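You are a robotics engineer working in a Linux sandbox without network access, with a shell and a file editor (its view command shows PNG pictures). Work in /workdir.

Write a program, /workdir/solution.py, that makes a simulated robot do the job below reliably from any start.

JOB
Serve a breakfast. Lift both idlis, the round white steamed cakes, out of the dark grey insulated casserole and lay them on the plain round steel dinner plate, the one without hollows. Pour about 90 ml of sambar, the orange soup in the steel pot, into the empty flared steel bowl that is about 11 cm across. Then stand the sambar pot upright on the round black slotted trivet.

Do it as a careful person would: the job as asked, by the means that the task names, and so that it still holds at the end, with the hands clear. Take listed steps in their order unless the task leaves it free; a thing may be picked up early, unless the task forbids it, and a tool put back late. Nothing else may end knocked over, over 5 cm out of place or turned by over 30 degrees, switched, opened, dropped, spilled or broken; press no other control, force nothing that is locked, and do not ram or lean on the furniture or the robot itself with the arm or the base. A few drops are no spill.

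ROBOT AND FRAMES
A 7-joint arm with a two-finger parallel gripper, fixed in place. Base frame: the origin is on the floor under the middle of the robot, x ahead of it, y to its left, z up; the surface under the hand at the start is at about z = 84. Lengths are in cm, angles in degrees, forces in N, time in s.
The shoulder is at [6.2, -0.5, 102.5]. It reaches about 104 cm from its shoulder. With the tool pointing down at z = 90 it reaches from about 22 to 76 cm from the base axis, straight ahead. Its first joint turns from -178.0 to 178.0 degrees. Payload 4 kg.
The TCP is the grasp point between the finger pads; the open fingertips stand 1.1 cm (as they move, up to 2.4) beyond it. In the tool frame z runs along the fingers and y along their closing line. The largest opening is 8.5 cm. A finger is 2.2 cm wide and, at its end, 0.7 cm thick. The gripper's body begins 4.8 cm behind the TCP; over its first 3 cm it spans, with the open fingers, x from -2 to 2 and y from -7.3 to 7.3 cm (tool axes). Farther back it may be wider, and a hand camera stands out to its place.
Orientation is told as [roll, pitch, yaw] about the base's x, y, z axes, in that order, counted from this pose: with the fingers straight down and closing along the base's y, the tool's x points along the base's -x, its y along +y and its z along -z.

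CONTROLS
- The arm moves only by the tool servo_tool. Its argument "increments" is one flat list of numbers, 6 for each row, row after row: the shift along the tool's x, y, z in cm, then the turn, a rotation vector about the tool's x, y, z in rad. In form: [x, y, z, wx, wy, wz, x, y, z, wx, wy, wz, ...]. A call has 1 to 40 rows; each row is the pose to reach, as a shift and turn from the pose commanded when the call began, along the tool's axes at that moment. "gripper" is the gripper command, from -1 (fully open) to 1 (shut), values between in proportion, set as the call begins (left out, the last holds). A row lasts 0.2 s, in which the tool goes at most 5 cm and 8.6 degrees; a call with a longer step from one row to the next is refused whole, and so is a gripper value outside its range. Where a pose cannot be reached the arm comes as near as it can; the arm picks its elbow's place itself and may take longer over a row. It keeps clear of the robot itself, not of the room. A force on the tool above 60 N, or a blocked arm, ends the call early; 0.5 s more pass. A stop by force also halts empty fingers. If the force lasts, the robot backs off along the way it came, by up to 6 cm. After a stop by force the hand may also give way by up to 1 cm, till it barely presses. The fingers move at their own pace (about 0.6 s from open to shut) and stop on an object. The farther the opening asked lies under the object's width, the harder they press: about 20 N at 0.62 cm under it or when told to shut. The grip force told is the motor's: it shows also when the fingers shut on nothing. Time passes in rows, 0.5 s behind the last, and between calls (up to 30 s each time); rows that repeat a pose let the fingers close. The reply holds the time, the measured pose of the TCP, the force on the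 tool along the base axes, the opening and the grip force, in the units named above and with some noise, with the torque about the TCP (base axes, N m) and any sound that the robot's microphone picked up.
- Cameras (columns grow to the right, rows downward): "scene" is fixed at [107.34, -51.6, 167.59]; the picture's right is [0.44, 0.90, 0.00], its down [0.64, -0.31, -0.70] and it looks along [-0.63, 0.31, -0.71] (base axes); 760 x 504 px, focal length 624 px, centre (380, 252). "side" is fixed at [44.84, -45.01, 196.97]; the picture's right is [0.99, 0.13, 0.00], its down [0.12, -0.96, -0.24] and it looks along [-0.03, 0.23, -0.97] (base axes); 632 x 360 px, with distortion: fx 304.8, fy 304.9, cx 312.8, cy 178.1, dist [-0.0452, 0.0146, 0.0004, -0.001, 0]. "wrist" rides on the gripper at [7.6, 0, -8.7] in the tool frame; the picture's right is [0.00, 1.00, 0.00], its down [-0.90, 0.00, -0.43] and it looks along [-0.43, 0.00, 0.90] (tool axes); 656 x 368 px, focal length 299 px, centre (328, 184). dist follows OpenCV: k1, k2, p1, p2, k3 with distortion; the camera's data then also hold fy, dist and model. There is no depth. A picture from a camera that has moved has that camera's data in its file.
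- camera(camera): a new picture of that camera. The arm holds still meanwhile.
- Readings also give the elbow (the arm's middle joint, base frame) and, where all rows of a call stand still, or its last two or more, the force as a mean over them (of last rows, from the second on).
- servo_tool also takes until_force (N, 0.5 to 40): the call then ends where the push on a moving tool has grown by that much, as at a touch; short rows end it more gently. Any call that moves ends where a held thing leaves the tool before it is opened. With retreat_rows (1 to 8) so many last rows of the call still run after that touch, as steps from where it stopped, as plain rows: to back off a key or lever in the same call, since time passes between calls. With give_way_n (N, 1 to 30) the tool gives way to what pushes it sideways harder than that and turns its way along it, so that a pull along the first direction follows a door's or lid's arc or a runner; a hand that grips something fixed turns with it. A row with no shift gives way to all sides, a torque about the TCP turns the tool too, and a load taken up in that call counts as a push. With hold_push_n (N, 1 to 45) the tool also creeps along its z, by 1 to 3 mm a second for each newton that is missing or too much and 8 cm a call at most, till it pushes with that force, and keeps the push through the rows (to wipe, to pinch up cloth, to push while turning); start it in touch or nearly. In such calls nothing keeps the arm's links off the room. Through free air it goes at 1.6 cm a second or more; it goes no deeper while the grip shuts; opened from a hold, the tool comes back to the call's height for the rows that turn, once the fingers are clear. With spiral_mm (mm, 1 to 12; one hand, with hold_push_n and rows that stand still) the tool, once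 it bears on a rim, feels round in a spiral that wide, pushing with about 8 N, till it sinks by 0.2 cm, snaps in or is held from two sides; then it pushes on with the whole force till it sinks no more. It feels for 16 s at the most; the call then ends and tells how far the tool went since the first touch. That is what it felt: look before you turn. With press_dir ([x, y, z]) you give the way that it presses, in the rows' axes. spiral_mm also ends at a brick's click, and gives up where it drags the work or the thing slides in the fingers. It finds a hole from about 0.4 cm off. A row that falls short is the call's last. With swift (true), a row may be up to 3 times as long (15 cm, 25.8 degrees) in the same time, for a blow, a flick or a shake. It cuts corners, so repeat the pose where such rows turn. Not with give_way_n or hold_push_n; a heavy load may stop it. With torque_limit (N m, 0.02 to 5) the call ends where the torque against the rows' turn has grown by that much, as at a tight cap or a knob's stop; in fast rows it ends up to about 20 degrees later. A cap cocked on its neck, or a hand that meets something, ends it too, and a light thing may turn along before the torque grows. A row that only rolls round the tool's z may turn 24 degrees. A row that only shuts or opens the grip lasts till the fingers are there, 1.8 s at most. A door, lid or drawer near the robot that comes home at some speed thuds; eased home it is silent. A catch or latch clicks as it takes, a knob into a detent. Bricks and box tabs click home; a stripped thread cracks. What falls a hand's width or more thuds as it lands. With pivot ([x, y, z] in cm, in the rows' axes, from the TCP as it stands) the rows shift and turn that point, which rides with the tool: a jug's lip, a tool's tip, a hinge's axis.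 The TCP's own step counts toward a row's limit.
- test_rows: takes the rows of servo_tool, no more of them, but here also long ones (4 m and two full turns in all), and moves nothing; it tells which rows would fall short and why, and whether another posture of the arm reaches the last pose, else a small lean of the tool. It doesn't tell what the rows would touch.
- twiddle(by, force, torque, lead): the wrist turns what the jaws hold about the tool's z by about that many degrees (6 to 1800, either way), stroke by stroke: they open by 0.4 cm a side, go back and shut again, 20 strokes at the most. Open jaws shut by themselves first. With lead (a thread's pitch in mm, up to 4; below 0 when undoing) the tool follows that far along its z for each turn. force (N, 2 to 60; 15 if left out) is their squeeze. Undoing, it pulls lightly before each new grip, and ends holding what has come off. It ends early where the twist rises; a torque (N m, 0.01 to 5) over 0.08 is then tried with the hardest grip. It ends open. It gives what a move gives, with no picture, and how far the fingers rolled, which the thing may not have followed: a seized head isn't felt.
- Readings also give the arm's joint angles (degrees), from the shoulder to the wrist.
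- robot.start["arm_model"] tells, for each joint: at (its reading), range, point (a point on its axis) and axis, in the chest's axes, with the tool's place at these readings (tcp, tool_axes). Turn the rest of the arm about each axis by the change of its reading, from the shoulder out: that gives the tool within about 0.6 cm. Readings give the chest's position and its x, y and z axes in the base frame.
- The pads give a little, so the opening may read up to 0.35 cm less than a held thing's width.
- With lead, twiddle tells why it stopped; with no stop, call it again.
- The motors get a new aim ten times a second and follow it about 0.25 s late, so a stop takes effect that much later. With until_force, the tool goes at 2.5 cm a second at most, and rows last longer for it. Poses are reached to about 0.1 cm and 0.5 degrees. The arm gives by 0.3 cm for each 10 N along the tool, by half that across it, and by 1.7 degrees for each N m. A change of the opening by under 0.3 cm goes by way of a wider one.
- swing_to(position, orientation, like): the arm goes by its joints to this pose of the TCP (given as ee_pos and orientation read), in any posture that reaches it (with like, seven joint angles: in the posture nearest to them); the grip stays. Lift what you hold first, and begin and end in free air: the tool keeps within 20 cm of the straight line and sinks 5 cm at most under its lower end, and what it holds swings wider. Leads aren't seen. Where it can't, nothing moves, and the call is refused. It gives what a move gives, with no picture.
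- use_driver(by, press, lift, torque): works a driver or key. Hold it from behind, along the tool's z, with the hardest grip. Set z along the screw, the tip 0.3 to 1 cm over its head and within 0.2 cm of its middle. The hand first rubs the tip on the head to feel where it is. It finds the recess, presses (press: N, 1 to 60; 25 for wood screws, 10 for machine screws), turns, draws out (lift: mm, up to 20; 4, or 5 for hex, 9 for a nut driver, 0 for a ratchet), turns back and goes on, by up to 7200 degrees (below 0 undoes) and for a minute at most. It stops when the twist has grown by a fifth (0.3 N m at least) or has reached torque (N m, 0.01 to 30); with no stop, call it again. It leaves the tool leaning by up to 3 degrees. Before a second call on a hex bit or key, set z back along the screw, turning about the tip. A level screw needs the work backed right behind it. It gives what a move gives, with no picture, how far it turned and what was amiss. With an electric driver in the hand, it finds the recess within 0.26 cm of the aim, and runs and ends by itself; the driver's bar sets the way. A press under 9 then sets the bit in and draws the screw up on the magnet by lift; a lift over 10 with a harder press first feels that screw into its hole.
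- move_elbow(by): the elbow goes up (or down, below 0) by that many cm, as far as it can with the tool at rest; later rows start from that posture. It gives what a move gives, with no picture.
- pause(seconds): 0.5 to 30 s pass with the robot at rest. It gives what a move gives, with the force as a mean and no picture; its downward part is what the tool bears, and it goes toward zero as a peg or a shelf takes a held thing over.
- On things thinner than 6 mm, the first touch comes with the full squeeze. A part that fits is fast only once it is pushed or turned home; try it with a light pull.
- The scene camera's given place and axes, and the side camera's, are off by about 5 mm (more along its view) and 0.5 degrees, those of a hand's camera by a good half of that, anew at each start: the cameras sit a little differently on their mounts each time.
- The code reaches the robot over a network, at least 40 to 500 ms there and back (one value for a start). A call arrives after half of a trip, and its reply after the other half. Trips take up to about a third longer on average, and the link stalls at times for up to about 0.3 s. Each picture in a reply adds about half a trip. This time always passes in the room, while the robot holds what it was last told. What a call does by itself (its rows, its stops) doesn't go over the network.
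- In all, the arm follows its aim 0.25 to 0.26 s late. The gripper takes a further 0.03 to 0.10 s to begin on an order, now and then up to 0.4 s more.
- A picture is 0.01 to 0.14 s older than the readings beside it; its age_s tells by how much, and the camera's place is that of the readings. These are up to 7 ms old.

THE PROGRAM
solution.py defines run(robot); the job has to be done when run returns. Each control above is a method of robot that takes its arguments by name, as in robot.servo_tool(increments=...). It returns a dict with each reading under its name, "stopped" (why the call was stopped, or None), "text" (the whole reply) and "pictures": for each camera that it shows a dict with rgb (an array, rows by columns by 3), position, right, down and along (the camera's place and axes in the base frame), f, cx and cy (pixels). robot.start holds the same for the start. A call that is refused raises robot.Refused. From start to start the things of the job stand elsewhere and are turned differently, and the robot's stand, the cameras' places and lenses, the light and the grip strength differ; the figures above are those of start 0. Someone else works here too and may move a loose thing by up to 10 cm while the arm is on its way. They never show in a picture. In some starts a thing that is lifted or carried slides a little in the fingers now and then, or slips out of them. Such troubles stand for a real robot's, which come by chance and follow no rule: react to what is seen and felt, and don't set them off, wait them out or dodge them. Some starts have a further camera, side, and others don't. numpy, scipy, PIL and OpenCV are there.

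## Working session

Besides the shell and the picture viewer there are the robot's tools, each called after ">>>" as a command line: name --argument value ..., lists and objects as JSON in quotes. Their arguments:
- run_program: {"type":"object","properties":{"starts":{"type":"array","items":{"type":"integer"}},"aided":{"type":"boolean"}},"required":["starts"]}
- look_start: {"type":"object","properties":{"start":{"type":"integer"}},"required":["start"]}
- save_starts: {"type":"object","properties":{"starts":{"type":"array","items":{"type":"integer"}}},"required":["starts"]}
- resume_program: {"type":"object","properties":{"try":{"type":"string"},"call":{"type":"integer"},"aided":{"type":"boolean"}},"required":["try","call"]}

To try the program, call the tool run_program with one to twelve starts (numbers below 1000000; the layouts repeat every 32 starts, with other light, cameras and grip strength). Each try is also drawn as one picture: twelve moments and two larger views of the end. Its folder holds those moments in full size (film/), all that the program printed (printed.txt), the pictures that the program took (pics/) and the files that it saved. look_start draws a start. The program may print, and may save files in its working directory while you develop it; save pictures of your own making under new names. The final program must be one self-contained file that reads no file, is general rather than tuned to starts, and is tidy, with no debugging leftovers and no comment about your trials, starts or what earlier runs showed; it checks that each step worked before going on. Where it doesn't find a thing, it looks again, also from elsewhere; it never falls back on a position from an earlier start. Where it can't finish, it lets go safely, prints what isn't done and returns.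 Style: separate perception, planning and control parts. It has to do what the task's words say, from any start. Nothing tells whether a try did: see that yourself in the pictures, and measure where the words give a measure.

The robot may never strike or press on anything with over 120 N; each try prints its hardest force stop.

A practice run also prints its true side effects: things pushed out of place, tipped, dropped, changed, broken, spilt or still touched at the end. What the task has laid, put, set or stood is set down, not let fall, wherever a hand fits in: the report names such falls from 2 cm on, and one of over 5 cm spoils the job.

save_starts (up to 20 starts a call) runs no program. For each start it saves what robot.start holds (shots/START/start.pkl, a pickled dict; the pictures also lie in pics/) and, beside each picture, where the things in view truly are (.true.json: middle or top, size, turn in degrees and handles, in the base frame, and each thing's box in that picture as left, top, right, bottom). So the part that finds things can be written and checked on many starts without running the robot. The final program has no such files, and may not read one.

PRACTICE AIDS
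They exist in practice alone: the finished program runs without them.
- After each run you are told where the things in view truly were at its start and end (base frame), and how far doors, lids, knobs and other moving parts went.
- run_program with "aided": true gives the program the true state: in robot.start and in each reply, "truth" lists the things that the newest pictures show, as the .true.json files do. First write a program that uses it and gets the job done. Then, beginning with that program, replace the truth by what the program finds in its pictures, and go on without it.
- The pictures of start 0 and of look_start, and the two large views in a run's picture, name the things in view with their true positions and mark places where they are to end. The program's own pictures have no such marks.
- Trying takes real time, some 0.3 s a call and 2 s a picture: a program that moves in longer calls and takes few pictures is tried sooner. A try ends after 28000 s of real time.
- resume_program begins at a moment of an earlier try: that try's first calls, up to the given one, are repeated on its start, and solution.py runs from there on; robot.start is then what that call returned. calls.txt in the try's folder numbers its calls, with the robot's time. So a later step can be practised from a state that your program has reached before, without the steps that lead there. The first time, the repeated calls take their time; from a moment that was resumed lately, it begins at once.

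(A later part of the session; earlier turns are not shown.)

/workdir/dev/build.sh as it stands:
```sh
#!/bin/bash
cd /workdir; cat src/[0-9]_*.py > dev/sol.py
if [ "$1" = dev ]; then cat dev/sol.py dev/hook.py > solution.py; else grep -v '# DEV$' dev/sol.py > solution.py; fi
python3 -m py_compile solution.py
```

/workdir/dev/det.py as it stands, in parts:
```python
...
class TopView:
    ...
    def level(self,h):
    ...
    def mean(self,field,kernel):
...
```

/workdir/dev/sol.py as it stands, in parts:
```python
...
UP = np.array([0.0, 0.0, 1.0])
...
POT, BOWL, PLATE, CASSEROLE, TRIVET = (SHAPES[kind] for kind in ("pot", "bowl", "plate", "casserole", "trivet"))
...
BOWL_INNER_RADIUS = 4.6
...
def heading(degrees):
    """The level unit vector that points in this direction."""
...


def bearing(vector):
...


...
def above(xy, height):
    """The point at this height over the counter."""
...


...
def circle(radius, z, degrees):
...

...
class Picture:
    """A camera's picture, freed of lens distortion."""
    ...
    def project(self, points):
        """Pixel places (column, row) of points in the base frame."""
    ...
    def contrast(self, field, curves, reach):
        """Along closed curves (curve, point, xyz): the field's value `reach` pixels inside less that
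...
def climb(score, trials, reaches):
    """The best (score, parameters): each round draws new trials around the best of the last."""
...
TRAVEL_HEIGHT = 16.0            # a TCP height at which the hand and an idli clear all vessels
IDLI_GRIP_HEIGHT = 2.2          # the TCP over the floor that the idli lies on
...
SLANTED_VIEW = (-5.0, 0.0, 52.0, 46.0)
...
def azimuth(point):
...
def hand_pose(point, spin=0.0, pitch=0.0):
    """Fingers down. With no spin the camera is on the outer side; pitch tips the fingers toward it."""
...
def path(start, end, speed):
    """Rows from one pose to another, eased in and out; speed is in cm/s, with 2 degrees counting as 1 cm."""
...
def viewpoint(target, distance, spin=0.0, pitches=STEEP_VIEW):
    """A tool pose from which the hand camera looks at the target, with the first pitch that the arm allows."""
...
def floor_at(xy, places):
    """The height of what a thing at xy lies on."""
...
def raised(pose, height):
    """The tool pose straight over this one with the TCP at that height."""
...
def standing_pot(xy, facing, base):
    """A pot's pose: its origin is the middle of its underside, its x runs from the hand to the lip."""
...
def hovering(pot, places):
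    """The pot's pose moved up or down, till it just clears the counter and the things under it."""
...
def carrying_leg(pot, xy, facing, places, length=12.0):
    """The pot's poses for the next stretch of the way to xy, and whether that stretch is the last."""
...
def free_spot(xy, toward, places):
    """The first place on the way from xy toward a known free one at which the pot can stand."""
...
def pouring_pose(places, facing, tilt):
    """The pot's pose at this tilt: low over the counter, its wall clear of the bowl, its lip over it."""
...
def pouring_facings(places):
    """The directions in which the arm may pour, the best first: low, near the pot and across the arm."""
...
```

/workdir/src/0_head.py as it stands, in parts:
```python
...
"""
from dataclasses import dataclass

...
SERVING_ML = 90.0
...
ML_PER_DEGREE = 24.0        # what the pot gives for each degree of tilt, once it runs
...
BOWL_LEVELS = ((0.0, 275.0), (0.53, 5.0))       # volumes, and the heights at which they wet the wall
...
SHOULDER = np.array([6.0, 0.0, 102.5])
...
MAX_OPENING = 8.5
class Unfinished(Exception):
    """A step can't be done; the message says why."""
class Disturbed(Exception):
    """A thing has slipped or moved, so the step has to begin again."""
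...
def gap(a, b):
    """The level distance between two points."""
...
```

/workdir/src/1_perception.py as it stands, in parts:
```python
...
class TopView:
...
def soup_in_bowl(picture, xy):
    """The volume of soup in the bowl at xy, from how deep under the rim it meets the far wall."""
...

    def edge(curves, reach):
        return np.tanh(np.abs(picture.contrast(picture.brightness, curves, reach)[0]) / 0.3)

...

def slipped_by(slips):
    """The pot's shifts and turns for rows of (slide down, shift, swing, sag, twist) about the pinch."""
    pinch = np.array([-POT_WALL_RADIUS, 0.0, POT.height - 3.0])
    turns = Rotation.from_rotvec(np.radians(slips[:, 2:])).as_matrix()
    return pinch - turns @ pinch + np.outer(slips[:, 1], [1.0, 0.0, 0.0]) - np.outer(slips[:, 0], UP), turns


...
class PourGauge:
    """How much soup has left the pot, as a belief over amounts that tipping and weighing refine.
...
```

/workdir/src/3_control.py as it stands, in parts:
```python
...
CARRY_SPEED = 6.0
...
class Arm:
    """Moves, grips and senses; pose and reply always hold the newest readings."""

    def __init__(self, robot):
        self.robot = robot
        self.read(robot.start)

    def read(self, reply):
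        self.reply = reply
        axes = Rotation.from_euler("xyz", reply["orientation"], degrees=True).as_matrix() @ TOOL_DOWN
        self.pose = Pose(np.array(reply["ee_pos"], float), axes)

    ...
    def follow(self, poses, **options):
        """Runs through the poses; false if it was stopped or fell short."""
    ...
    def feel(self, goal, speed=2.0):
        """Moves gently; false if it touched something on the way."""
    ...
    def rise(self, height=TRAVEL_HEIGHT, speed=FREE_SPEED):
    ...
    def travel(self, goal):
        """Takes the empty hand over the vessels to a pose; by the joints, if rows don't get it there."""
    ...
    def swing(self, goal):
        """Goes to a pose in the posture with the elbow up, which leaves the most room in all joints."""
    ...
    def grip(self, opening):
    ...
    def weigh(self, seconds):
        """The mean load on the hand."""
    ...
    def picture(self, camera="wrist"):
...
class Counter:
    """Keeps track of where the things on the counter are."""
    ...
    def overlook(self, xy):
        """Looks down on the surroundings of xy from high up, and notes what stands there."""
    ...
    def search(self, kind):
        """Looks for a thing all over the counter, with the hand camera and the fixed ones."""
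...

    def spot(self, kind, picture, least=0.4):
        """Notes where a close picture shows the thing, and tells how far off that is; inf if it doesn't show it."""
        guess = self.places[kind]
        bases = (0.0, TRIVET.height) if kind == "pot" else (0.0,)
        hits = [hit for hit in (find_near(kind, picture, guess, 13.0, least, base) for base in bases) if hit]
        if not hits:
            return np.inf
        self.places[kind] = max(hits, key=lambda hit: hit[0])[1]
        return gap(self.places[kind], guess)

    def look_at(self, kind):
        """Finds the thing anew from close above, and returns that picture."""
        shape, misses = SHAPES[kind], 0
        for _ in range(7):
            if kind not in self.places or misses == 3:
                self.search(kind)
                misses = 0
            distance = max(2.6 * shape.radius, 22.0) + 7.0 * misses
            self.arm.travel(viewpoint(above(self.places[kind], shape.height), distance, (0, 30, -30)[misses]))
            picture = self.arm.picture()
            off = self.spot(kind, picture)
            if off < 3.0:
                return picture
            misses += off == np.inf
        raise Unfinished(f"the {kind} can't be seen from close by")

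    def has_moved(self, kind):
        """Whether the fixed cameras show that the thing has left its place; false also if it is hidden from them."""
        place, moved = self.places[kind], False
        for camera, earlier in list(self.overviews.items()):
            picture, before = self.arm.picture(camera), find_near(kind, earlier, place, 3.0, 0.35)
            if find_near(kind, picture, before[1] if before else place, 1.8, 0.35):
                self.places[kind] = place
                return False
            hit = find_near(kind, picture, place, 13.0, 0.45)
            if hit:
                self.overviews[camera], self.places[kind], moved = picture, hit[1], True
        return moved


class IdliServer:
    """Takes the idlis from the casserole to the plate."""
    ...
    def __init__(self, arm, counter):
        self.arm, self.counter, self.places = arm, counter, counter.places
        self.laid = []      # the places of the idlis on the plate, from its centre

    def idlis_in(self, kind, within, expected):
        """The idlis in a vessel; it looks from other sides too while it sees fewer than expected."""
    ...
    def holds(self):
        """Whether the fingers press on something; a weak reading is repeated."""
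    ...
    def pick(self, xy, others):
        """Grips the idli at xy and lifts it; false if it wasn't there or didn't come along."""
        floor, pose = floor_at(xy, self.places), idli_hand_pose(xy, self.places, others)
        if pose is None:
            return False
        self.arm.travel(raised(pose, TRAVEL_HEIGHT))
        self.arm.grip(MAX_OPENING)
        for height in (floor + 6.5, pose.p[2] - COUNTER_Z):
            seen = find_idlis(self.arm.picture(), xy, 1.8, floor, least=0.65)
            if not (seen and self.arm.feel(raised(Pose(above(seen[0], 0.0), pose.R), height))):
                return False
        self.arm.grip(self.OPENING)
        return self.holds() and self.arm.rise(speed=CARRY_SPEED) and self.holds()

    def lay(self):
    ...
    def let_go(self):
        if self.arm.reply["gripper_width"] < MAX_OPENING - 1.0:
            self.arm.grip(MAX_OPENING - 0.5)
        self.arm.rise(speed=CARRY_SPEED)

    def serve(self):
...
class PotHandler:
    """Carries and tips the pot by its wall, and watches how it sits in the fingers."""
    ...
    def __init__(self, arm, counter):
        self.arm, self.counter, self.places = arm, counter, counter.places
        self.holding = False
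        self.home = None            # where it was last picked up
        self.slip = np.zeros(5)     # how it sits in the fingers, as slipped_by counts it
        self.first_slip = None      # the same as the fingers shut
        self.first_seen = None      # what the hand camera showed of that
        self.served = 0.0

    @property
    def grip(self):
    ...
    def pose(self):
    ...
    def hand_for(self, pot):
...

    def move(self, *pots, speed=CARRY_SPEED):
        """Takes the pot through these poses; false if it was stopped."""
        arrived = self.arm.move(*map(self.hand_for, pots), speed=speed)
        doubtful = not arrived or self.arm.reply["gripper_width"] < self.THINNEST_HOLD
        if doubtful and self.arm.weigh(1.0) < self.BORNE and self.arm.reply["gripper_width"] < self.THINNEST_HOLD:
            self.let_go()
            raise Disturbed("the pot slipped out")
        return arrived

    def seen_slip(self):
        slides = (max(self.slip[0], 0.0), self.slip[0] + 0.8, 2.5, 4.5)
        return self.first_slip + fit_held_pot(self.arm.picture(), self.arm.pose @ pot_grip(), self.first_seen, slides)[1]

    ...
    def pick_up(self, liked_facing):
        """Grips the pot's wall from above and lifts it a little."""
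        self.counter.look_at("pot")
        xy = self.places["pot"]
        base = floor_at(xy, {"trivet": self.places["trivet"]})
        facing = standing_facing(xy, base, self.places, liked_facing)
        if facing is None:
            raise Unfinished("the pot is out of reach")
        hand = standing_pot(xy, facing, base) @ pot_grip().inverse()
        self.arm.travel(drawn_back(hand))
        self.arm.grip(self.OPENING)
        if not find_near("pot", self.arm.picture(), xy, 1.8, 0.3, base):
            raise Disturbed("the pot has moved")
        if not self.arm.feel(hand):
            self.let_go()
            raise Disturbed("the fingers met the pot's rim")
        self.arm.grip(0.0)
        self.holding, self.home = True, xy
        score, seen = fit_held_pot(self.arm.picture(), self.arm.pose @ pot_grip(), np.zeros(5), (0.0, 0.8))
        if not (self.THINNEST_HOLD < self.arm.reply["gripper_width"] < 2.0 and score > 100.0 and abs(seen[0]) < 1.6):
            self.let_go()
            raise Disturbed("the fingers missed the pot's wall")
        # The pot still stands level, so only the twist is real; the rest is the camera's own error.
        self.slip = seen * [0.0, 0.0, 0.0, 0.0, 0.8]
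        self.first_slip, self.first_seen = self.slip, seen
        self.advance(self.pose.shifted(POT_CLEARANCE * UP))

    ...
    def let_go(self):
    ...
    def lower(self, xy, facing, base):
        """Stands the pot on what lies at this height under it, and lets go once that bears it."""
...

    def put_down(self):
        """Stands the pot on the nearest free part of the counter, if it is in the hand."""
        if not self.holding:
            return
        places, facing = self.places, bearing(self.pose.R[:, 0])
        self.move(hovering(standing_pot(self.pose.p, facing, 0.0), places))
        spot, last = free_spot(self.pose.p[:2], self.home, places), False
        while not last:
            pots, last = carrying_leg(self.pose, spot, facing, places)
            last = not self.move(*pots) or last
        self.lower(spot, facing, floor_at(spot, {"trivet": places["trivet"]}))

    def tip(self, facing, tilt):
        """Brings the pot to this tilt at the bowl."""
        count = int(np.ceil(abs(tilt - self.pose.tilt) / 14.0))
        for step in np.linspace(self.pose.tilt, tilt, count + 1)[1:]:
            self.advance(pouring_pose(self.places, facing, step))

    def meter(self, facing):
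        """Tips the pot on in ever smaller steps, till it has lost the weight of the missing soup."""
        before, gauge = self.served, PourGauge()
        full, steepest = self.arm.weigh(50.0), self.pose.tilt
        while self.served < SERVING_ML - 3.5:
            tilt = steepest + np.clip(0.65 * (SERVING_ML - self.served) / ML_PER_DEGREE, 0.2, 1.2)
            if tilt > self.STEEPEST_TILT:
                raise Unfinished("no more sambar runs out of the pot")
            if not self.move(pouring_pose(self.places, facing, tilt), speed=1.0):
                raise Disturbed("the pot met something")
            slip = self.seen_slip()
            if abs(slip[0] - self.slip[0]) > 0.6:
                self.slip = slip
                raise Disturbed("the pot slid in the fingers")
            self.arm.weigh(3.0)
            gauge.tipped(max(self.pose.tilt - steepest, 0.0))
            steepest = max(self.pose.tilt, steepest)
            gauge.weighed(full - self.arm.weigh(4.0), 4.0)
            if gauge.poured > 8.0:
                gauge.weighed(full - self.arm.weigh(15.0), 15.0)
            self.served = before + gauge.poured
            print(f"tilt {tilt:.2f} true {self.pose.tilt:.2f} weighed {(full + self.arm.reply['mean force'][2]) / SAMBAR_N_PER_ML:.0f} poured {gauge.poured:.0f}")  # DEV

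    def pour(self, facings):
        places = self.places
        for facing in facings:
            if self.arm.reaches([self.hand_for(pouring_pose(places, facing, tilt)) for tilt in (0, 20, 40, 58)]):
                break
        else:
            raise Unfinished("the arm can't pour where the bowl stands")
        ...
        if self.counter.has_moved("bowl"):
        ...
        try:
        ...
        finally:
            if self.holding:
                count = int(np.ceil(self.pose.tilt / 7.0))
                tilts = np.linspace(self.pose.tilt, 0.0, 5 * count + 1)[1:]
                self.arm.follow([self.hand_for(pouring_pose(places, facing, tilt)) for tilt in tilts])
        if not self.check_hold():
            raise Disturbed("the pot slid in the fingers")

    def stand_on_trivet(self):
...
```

```bash
cd /workdir && cat > dev/c5.py <<'E'
import pickle,sys,numpy as np,cv2
sys.path.insert(0,'dev')
from sol import *
import matplotlib
E
cat > dev/c5.py <<'E'
import pickle,sys,numpy as np,cv2
sys.path.insert(0,'dev')
from sol import *
O=pickle.load(open('runs/019_start6/views.pkl','rb'))
D=[(w,xy,Picture(v)) for (served,xy,V,_),w in zip(O,(0,39,92,100,190)) for v in V[1:] if w]
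D+=[(94,np.array([51.55,31.65]),Picture(v)) for v in pickle.load(open('runs/018_start0/views.pkl','rb'))[1:]]
unit = circle(1.0, 0.0, np.arange(0, 360, 3))
strips=[]
for w,xy,pic in D:
    def rim_score(shifts, reach):
        (r0,h0),(r1,h1)=BOWL.rings
        a=np.tanh(np.abs(pic.contrast(pic.brightness, r0*unit+above(xy,h0)+shifts[:,None], reach)[0])/0.6).mean(1)
        b=np.tanh(pic.contrast(pic.redness, r1*unit+above(xy,h1)+shifts[:,None], reach)[0]/0.6).mean(1)
        return a+b
    shift = climb(rim_score, np.random.default_rng(0).normal(0.0, [0.25, 0.25, 0.5], (500, 3)), (3, 2, 1.5, 1, 1, 1,1,1))[1]
    volumes = np.arange(-20.0, 225.0); levels=0.53+volumes/61.6
    curves = BOWL_INNER_RADIUS * unit + above(xy, 0.0) + shift + levels[:, None, None] * UP
    far = unit @ heading(bearing(above(xy, 0.0) - pic.eye)) > 0.3
    b=pic.contrast(pic.brightness,curves,1.0)[0][:,far]; r=pic.contrast(pic.redness,curves,1.0)[0][:,far]
    f=lambda s: int(volumes[np.argmax(s)]-w)
    print(w,shift.round(2),f(np.tanh(np.abs(b)/.3).mean(1)),f(np.tanh(b/.3).mean(1)),f(np.tanh(-b/.3).mean(1)),f(np.tanh(np.abs(r)/.3).mean(1)),f(gaussian_filter1d(np.tanh((np.abs(r)+np.abs(b))/.4).mean(1),8)))
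    px=pic.project(curves).astype(np.float32)
    k=np.argmin(np.abs(volumes-w)); order=np.roll(np.arange(120),60-np.argmax(unit @ heading(bearing(above(xy, 0.0) - pic.eye))))[30:90]
    st=cv2.remap(pic.rgb,px[:,order],None,cv2.INTER_CUBIC).clip(0,255).astype(np.uint8)[::-1,:,::-1].copy(); st[len(volumes)-1-k,::6]=(0,255,0); strips.append(st)
cv2.imwrite('dev/t.jpg',cv2.resize(np.hstack(strips),None,fx=1.2,fy=2))
E
python3 dev/c5.py
```

```text
39 [-0.03 -0.01 -0.25] 0 0 -48 -49 -59
39 [-0.03 -0.24 -0.26] -22 -4 -59 -59 -59
39 [ 0.22  0.05 -0.23] -9 -9 -47 -50 -54
39 [-0.08 -0.05 -0.2 ] 12 12 -36 -39 -39
92 [-0.05 -0.02 -0.29] 1 1 68 -47 -44
92 [-0.05 -0.22 -0.26] -18 -18 -54 -54 -54
92 [ 0.21  0.05 -0.23] -7 -7 -41 -45 -44
92 [-0.06 -0.04 -0.2 ] 10 10 -31 -35 -34
100 [-0.05 -0.02 -0.3 ] -6 4 70 -42 -40
100 [-0.06 -0.24 -0.25] -14 -16 -50 -50 -50
100 [ 0.22  0.06 -0.24] -5 -5 -38 -41 -41
100 [-0.07 -0.04 -0.21] 13 13 -27 -30 -30
190 [-0.03 -0.01 -0.26] -11 0 34 -31 -16
190 [-0.02 -0.23 -0.25] -15 -16 -48 -48 -48
190 [ 0.22  0.05 -0.22] -7 -6 -38 -36 -84
190 [-0.05 -0.01 -0.24] 7 7 -28 -26 -28
94 [ 0.05 -0.08 -0.13] -2 -2 -64 -62 -59
94 [-0.05  0.12 -0.05] 2 2 -49 -50 -50
94 [-0.07 -0.03 -0.12] 5 5 -20 -20 -19
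94 [ 0.07  0.02 -0.1 ] -1 -1 62 -52 4
94 [-0.02 -0.11 -0.14] 0 0 -25 -22 -22
```

View /workdir/dev/t.jpg

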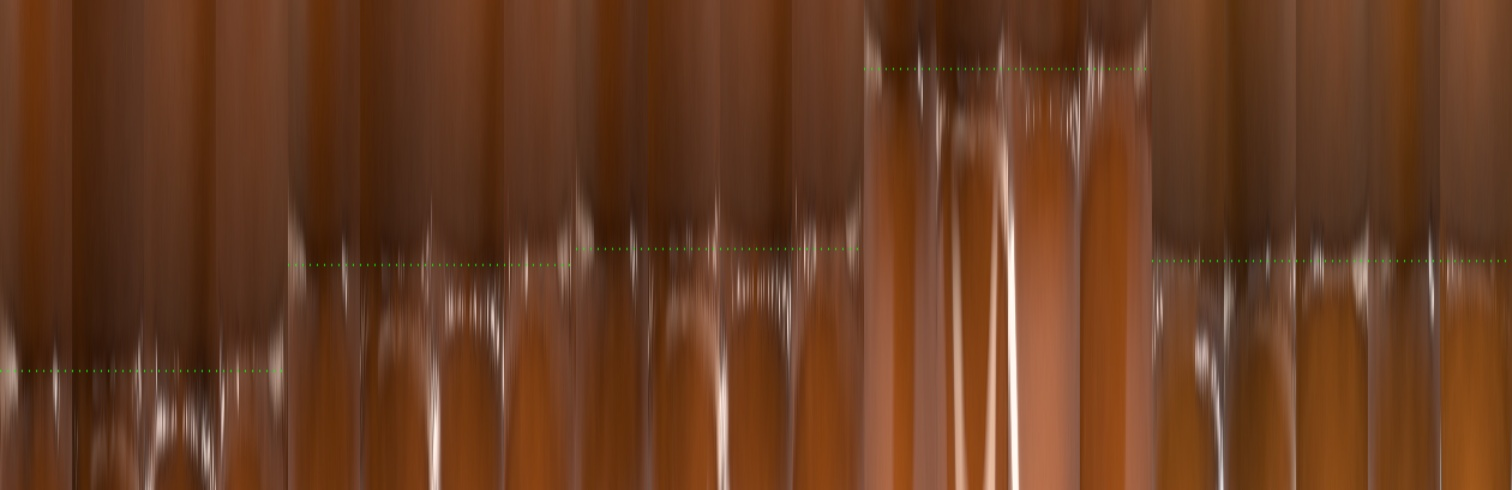

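```bash
cd /workdir && python3 - <<'E'
p='/workdir/src/1_perception.py'; s=open(p).read()
a=s.index("    def edge(curves, reach):\n        return np.tanh(np.abs(picture.contrast"); b=s.index("def slipped_by")
s=s[:a]+'''    def edge(field, curves, reach):
        return np.tanh(picture.contrast(field, curves, reach)[0] / 0.4)

    def rim_score(shifts, reach):
        outer, inner = (radius * unit + above(xy, height) + shifts[:, None] for radius, height in BOWL.rings)
        return (np.abs(edge(picture.brightness, outer, reach)) + edge(picture.redness, inner, reach)).mean(1)

    trials = np.random.default_rng(0).normal(0.0, [0.25, 0.25, 0.5], (500, 3))
    _, shift = climb(rim_score, trials, (3, 2, 1.5, 1, 1, 1, 1))
    volumes = np.arange(5.0, 225.0)
    levels = np.interp(volumes, *BOWL_LEVELS)
    curves = BOWL_INNER_RADIUS * unit + above(xy, 0.0) + shift + levels[:, None, None] * UP
    far = unit @ heading(bearing(above(xy, 0.0) - picture.eye)) > 0.3
    return float(volumes[np.argmax(edge(picture.brightness, curves, 1.0)[:, far].mean(1))])


'''+s[b:]
open(p,'w').write(s)

p='/workdir/src/3_control.py'; s=open(p).read()
s=s.replace('''    def has_moved(self, kind):''','''    def soup_served(self):
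        """Finds the bowl anew and reads the soup's level in it from several sides."""
        volumes = [soup_in_bowl(self.look_at("bowl"), self.places["bowl"])]
        if volumes[0] > 0.0:
            for spin, pitches in ((0.0, SLANTED_VIEW), (-60.0, SLANTED_VIEW), (0.0, SLANTED_VIEW[::-1])):
                self.arm.travel(viewpoint(above(self.places["bowl"], BOWL.height), 22.0, spin, pitches))
                volumes.append(soup_in_bowl(self.arm.picture(), self.places["bowl"]))
            print("levels", volumes)  # DEV
        return float(np.median(volumes[-3:]))

    def has_moved(self, kind):''')
s=s.replace('''        before, gauge = self.served, PourGauge()
        full, steepest = self.arm.weigh(50.0), self.pose.tilt
        while self.served < SERVING_ML - 3.5:
            tilt = steepest + np.clip(0.65 * (SERVING_ML - self.served) / ML_PER_DEGREE, 0.2, 1.2)
''','''        wanted, gauge = SERVING_ML - self.served, PourGauge()
        full, steepest, self.served = self.arm.weigh(50.0), self.pose.tilt, None
        while gauge.poured < wanted - 3.5:
            tilt = steepest + np.clip(0.65 * (wanted - gauge.poured) / ML_PER_DEGREE, 0.2, 1.2)
''').replace('''            self.served = before + gauge.poured
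''','').replace('''poured {gauge.poured:.0f}")  # DEV
''','''poured {gauge.poured:.0f}")  # DEV
        self.served = SERVING_ML - wanted + gauge.poured
''').replace("        self.served = 0.0\n","        self.served = 0.0           # None while the weighing of a pour is unfinished\n")
a=s.index("    def put_down(self):"); b=s.index("    def tip(self, facing, tilt):")
s=s[:a]+'''    def put_down(self):
        """Stands the pot on the nearest free part of the counter, if it is in the hand."""
        if not self.holding:
            return
        places, facing = self.places, bearing(self.pose.R[:, 0])
        with suppress(Disturbed):
            self.move(hovering(standing_pot(self.pose.p, facing, 0.0), places))
            spot, last = free_spot(self.pose.p[:2], self.home, places), False
            while not last:
                pots, last = carrying_leg(self.pose, spot, facing, places)
                last = not self.move(*pots) or last
                self.slip = self.seen_slip()
            self.lower(self.pose.p[:2], facing, floor_at(self.pose.p, {"trivet": places["trivet"]}))

'''+s[b:]
s=s.replace('''            if self.holding:
                count = int(np.ceil(self.pose.tilt / 7.0))
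                tilts = np.linspace(self.pose.tilt, 0.0, 5 * count + 1)[1:]
                self.arm.follow([self.hand_for(pouring_pose(places, facing, tilt)) for tilt in tilts])
''','''            self.tip_back(facing)
''').replace('''    def meter(self, facing):''','''    def tip_back(self, facing):
        if self.holding:
            tilts = np.linspace(self.pose.tilt, 0.0, int(self.pose.tilt / 1.7) + 3)[1:]
            self.arm.follow([self.hand_for(pouring_pose(self.places, facing, tilt)) for tilt in tilts])
            self.check_fingers()

    def meter(self, facing):''')
a=s.index("    def move(self, *pots, speed=CARRY_SPEED):"); b=s.index("    def seen_slip(self):")
s=s[:a]+'''    def check_fingers(self):
        """Lets go if the fingers are shut on nothing and bear nothing."""
        if self.arm.reply["stopped"] or self.arm.width < self.THINNEST_HOLD:
            if self.arm.weigh(1.0) < self.BORNE and self.arm.width < self.THINNEST_HOLD:
                self.let_go()
                raise Disturbed("the pot slipped out")

    def move(self, *pots, speed=CARRY_SPEED):
        """Takes the pot through these poses; false if it was stopped."""
        arrived = self.arm.move(*map(self.hand_for, pots), speed=speed)
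        self.check_fingers()
        return arrived

'''+s[b:]
s=s.replace('self.arm.reply["gripper_width"]','self.arm.width').replace('''        self.reply = reply
''','''        self.reply, self.width = reply, reply["gripper_width"]
''').replace("pose and reply always hold","pose, width and reply always hold")
open(p,'w').write(s)
p='/workdir/src/0_head.py'; s=open(p).read()
s=s.replace("from dataclasses","from contextlib import suppress\nfrom dataclasses")
open(p,'w').write(s)
E
cat > src/4_task.py <<'E'


# ----------------------------------------------------------------------------------------------
# The job
# ----------------------------------------------------------------------------------------------

def serve_sambar(counter, pot, to_do):
    """Pours the serving and stands the pot on the trivet; after a disturbance it looks and goes on."""
    places = counter.places
    counter.overlook((counter.place_of("pot") + counter.place_of("bowl")) / 2 + [8.0, 0.0])
    counter.look_at("trivet")
    for _ in range(12):
        seen = counter.soup_served()
        if pot.served is None or abs(seen - pot.served) > 25.0:
            pot.served = seen
        short = pot.served < SERVING_ML - 12.0
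        to_do["pouring about 90 ml of sambar"] = abs(pot.served - SERVING_ML) > 20.0
        counter.spot("trivet", counter.look_at("pot"))
        if not short and gap(places["pot"], places["trivet"]) < 3.0:
            print(f"The bowl holds {pot.served:.0f} ml by weight, {seen:.0f} ml by its level.")
            return
        try:
            facings = pouring_facings(places) if short else [azimuth(places["bowl"]) + 90.0]
            if not facings:
                raise Unfinished("the bowl is out of reach")
            pot.pick_up(facings[0] - azimuth(places["bowl"]) + azimuth(places["pot"]))
            if short:
                pot.pour(facings)
            pot.stand_on_trivet()
        except Disturbed as trouble:
            print(f"Going on after a disturbance: {trouble}.")
            pot.put_down()
    raise Unfinished("it was disturbed too often")


def run(robot):
    arm = Arm(robot)
    counter = Counter(arm)
    idlis, pot = IdliServer(arm, counter), PotHandler(arm, counter)
    to_do = {"laying both idlis on the plate": True, "pouring about 90 ml of sambar": True,
             "standing the pot on the trivet": True}
    try:
        arm.swing(hand_pose(above(SHOULDER[:2] + 45.0 * heading(-30.0)[:2], 32.0)))
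        idlis.serve()
        to_do["laying both idlis on the plate"] = False
        serve_sambar(counter, pot, to_do)
        to_do["standing the pot on the trivet"] = False
    except (Unfinished, robot.Refused) as reason:
        print(f"Stopping: {reason}.")
    with suppress(robot.Refused):
        pot.put_down()
        idlis.put_down()
        arm.rise(2 * TRAVEL_HEIGHT)
    left = [step for step, undone in to_do.items() if undone]
    print(f"Not done: {'; '.join(left)}." if left else "The breakfast is served.")
E
python3 - <<'E'
p='/workdir/src/3_control.py'; s=open(p).read()
s=s.replace('''        """Grips the pot's wall from above and lifts it a little."""
        self.counter.look_at("pot")
''','''        """Grips the pot's wall from above and lifts it a little."""
''')
s=s.replace('''    def spot(self, kind, picture, least=0.4):''','''    def place_of(self, kind):
        if kind not in self.places:
            self.search(kind)
        return self.places[kind]

    def spot(self, kind, picture, least=0.4):''')
s=s.replace('''            if kind not in self.places or misses == 3:
                self.search(kind)
                misses = 0
''','''            if misses == 3:
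                self.search(kind)
                misses = 0
''').replace("self.arm.travel(viewpoint(above(self.places[kind], shape.height), distance,","self.arm.travel(viewpoint(above(self.place_of(kind), shape.height), distance,")
s=s.replace('''        self.laid = []      # the places of the idlis on the plate, from its centre
''','''        self.laid = []      # the places of the idlis on the plate, from its centre
        self.gripping = False
''').replace('''        self.arm.grip(self.OPENING)
        return self.holds() and''','''        self.arm.grip(self.OPENING)
        self.gripping = True
        return self.holds() and''').replace('''        if self.arm.width < MAX_OPENING - 1.0:
            self.arm.grip(MAX_OPENING - 0.5)
        self.arm.rise(speed=CARRY_SPEED)
''','''        if self.gripping:
            self.arm.grip(MAX_OPENING - 0.5)
        self.gripping = False
        self.arm.rise(speed=CARRY_SPEED)

    def put_down(self):
        """Lays an idli that is still in the hand on whatever is under it."""
        if self.gripping:
            self.arm.feel(raised(self.arm.pose, floor_at(self.arm.pose.p, self.places) + IDLI_GRIP_HEIGHT))
            self.let_go()
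''')
open(p,'w').write(s)
E
dev/build.sh dev; python3 dev/c4.py
```

```text
0 [0.0, 0.0, 0.0, 0.0, 0.0] [0.0, 0.0, 0.0, 0.0, 0.0]
39 [13.0, 39.0, 16.0, 30.0, 52.0] [16.0, 40.0, 17.0, 29.0, 51.0]
92 [78.0, 93.0, 74.0, 85.0, 103.0] [80.0, 92.0, 74.0, 84.0, 103.0]
100 [91.0, 104.0, 84.0, 95.0, 114.0] [93.0, 104.0, 84.0, 95.0, 113.0]
190 [182.0, 190.0, 173.0, 184.0, 198.0] [186.0, 190.0, 174.0, 183.0, 198.0]
94 [85.0, 92.0, 95.0, 100.0, 94.0, 95.0]
```

>>> run_program --starts '[7,8,9,11,12,13]' --aided true

```text
start 7: the program ran to its end; ended at 554 s after 169 calls; force stops 0; side effects: none; picture: runs/020_start7/film.png
truly, at the start (base frame, cm): idli middle [65.9, -24.6, 86.5]; steel plate top [34.7, -59.9, 84.1], turned 9.0 degrees; idli middle [65.7, -33.5, 86.5]; sambar pot middle [43.3, 8.2, 89.4], turned -180.0 degrees; flared coffee bowl middle [33.8, 45.6, 86.7], turned 96.0 degrees; trivet top [31.5, -14.6, 85.8], turned -70.0 degrees; trivet middle [31.5, -14.6, 84.9], turned -70.0 degrees; insulated casserole middle [65.7, -29.1, 89.5], turned -90.0 degrees; small idli plate middle [69.6, -2.1, 86.2], turned -90.0 degrees
truly, at the end (base frame, cm): idli middle [36.7, -63.7, 85.6]; steel plate top [34.7, -59.9, 84.1], turned 9.0 degrees; idli middle [32.9, -56.4, 85.6]; sambar pot middle [31.4, -14.6, 91.2], turned 138.0 degrees; flared coffee bowl middle [33.8, 45.6, 86.7], turned 96.0 degrees; trivet top [31.5, -14.6, 85.8], turned -70.0 degrees; trivet middle [31.5, -14.6, 84.9], turned -70.0 degrees
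levels [78.0, 95.0, 89.0, 92.0]
The bowl holds 92 ml by weight, 92 ml by its level.
The breakfast is served.

start 8: the program ran to its end; ended at 494 s after 151 calls; force stops 0; side effects: none; picture: runs/020_start8/film.png
truly, at the start (base frame, cm): idli middle [65.9, -24.6, 86.5]; steel plate top [38.0, -44.0, 84.1], turned -90.0 degrees; idli middle [65.7, -33.5, 86.5]; sambar pot middle [44.3, 5.4, 89.4], turned -171.0 degrees; flared coffee bowl middle [43.4, 30.9, 86.7], turned 74.0 degrees; trivet top [36.0, -19.0, 85.8], turned -90.0 degrees; trivet middle [36.0, -19.0, 84.9], turned -90.0 degrees
truly, at the end (base frame, cm): idli middle [40.4, -47.1, 85.6]; steel plate top [38.0, -44.0, 84.1], turned -90.0 degrees; idli middle [35.6, -40.7, 85.6]; sambar pot middle [36.2, -18.6, 91.2], turned 148.0 degrees; flared coffee bowl middle [43.4, 30.9, 86.7], turned 74.0 degrees; trivet top [36.0, -19.0, 85.8], turned -90.0 degrees; trivet middle [36.0, -19.0, 84.9], turned -90.0 degrees; steel plate middle [38.0, -44.0, 85.1], turned -90.0 degrees; insulated casserole middle [65.7, -29.1, 89.5], turned -90.0 degrees
levels [91.0, 98.0, 90.0, 97.0]
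The bowl holds 95 ml by weight, 97 ml by its level.
The breakfast is served.

start 9: the program ran to its end; ended at 514 s after 163 calls; force stops 0; side effects: none; picture: runs/020_start9/film.png
truly, at the start (base frame, cm): idli middle [60.9, -19.6, 86.5]; steel plate top [28.5, -44.6, 84.1], turned 175.0 degrees; idli middle [60.7, -28.5, 86.5]; sambar pot middle [29.1, 15.5, 89.4], turned 28.0 degrees; flared coffee bowl middle [36.5, 43.1, 86.7], turned 63.0 degrees; trivet top [28.7, -14.4, 85.8], turned 175.0 degrees; trivet middle [28.7, -14.4, 84.9], turned 175.0 degrees; small idli plate middle [64.6, 2.9, 86.2], turned -90.0 degrees; insulated casserole middle [60.7, -24.1, 89.5], turned -90.0 degrees
truly, at the end (base frame, cm): idli middle [30.3, -48.3, 85.6]; steel plate top [28.5, -44.6, 84.1], turned 175.0 degrees; idli middle [26.4, -41.0, 85.6]; sambar pot middle [29.0, -14.5, 91.2], turned -43.0 degrees; flared coffee bowl middle [36.5, 43.1, 86.7], turned 63.0 degrees; trivet top [28.7, -14.4, 85.8], turned 175.0 degrees; trivet middle [28.7, -14.4, 84.9], turned 175.0 degrees; steel plate middle [28.5, -44.6, 85.1], turned 175.0 degrees; insulated casserole middle [60.7, -24.1, 89.5], turned -90.0 degrees
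levels [74.0, 87.0, 81.0, 88.0]
The bowl holds 89 ml by weight, 87 ml by its level.
The breakfast is served.

start 11: the program ran to its end; ended at 438 s after 134 calls; force stops 0; side effects: none; picture: runs/020_start11/film.png
truly, at the start (base frame, cm): idli middle [65.9, -24.6, 86.5]; steel plate top [32.1, -44.8, 84.1], turned -89.0 degrees; idli middle [65.7, -33.5, 86.5]; sambar pot middle [31.5, 2.1, 89.4], turned -85.0 degrees; flared coffee bowl middle [44.6, 24.0, 86.7], turned 169.0 degrees; trivet top [36.0, -19.0, 85.8], turned -90.0 degrees; steel plate middle [32.1, -44.8, 85.1], turned -89.0 degrees; trivet middle [36.0, -19.0, 84.9], turned -90.0 degrees
truly, at the end (base frame, cm): idli middle [34.1, -48.6, 85.6]; steel plate top [32.1, -44.8, 84.1], turned -89.0 degrees; idli middle [30.1, -41.6, 85.6]; sambar pot middle [52.0, 9.8, 89.4], turned -62.0 degrees; flared coffee bowl middle [44.6, 24.0, 86.7], turned 169.0 degrees; trivet top [36.0, -19.0, 85.8], turned -90.0 degrees; small idli plate middle [69.6, -2.1, 86.2], turned -90.0 degrees; trivet middle [36.0, -19.0, 84.9], turned -90.0 degrees; insulated casserole middle [65.7, -29.1, 89.5], turned -90.0 degrees
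#119 pause weigh<meter<pour<serve_sambar REFUSED the controller broke the call off; the robot may have moved
Stopping: the controller broke the call off; the robot may have moved.
Not done: pouring about 90 ml of sambar; standing the pot on the trivet.

start 12: the program ran to its end; ended at 562 s after 170 calls; force stops 0; side effects: none; picture: runs/020_start12/film.png
truly, at the start (base frame, cm): idli middle [70.9, -24.6, 86.5]; steel plate top [43.0, -44.0, 84.1], turned -90.0 degrees; idli middle [70.7, -33.5, 86.5]; sambar pot middle [51.2, 5.3, 89.4], turned 82.0 degrees; flared coffee bowl middle [44.7, 46.8, 86.7], turned -1.0 degrees; trivet top [37.0, -18.3, 85.8], turned 170.0 degrees; trivet middle [37.0, -18.3, 84.9], turned 170.0 degrees; steel plate middle [43.0, -44.0, 85.1], turned -90.0 degrees; insulated casserole middle [70.7, -29.1, 89.5], turned -90.0 degrees
truly, at the end (base frame, cm): idli middle [45.9, -47.4, 85.6]; steel plate top [43.0, -44.0, 84.1], turned -90.0 degrees; idli middle [40.4, -40.4, 85.6]; sambar pot middle [37.2, -18.5, 91.2], turned 41.0 degrees; flared coffee bowl middle [44.7, 46.8, 86.7], turned -1.0 degrees; trivet top [37.0, -18.3, 85.8], turned 170.0 degrees; trivet middle [37.0, -18.3, 84.9], turned 170.0 degrees; steel plate middle [43.0, -44.0, 85.1], turned -90.0 degrees
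levels [81.0, 94.0, 94.0, 100.0]
The bowl holds 93 ml by weight, 94 ml by its level.
The breakfast is served.

start 13: the program ran to its end; ended at 491 s after 153 calls; force stops 0; side effects: none; picture: runs/020_start13/film.png
truly, at the start (base frame, cm): idli middle [65.9, -24.6, 86.5]; steel plate top [35.1, -53.0, 84.1], turned 100.0 degrees; idli middle [65.7, -33.5, 86.5]; sambar pot middle [45.7, 6.1, 89.4], turned -83.0 degrees; flared coffee bowl middle [33.1, 32.4, 86.7], turned 38.0 degrees; trivet top [34.5, -23.1, 85.8], turned 87.0 degrees; trivet middle [34.5, -23.1, 84.9], turned 87.0 degrees; steel plate middle [35.1, -53.0, 85.1], turned 100.0 degrees
truly, at the end (base frame, cm): idli middle [37.3, -56.5, 85.6]; steel plate top [35.1, -53.0, 84.1], turned 100.0 degrees; idli middle [33.2, -49.4, 85.6]; sambar pot middle [34.5, -23.3, 91.2], turned -131.0 degrees; flared coffee bowl middle [33.1, 32.4, 86.7], turned 38.0 degrees; trivet top [34.5, -23.1, 85.8], turned 87.0 degrees; trivet middle [34.5, -23.1, 84.9], turned 87.0 degrees; insulated casserole middle [65.7, -29.1, 89.5], turned -90.0 degrees; steel plate middle [35.1, -53.0, 85.1], turned 100.0 degrees
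truly, parts that move: right steelware cupboard door turns from 0 (shut) to 108 (open) degrees: 0 at the start, 0 to 0 on the way, 0 at the end; top drawer slides from 0 (shut) to 465 (open) mm: 0 at the start, 0 to 0 on the way, 0 at the end
levels [91.0, 95.0, 88.0, 96.0]
The bowl holds 88 ml by weight, 95 ml by its level.
The breakfast is served.
```

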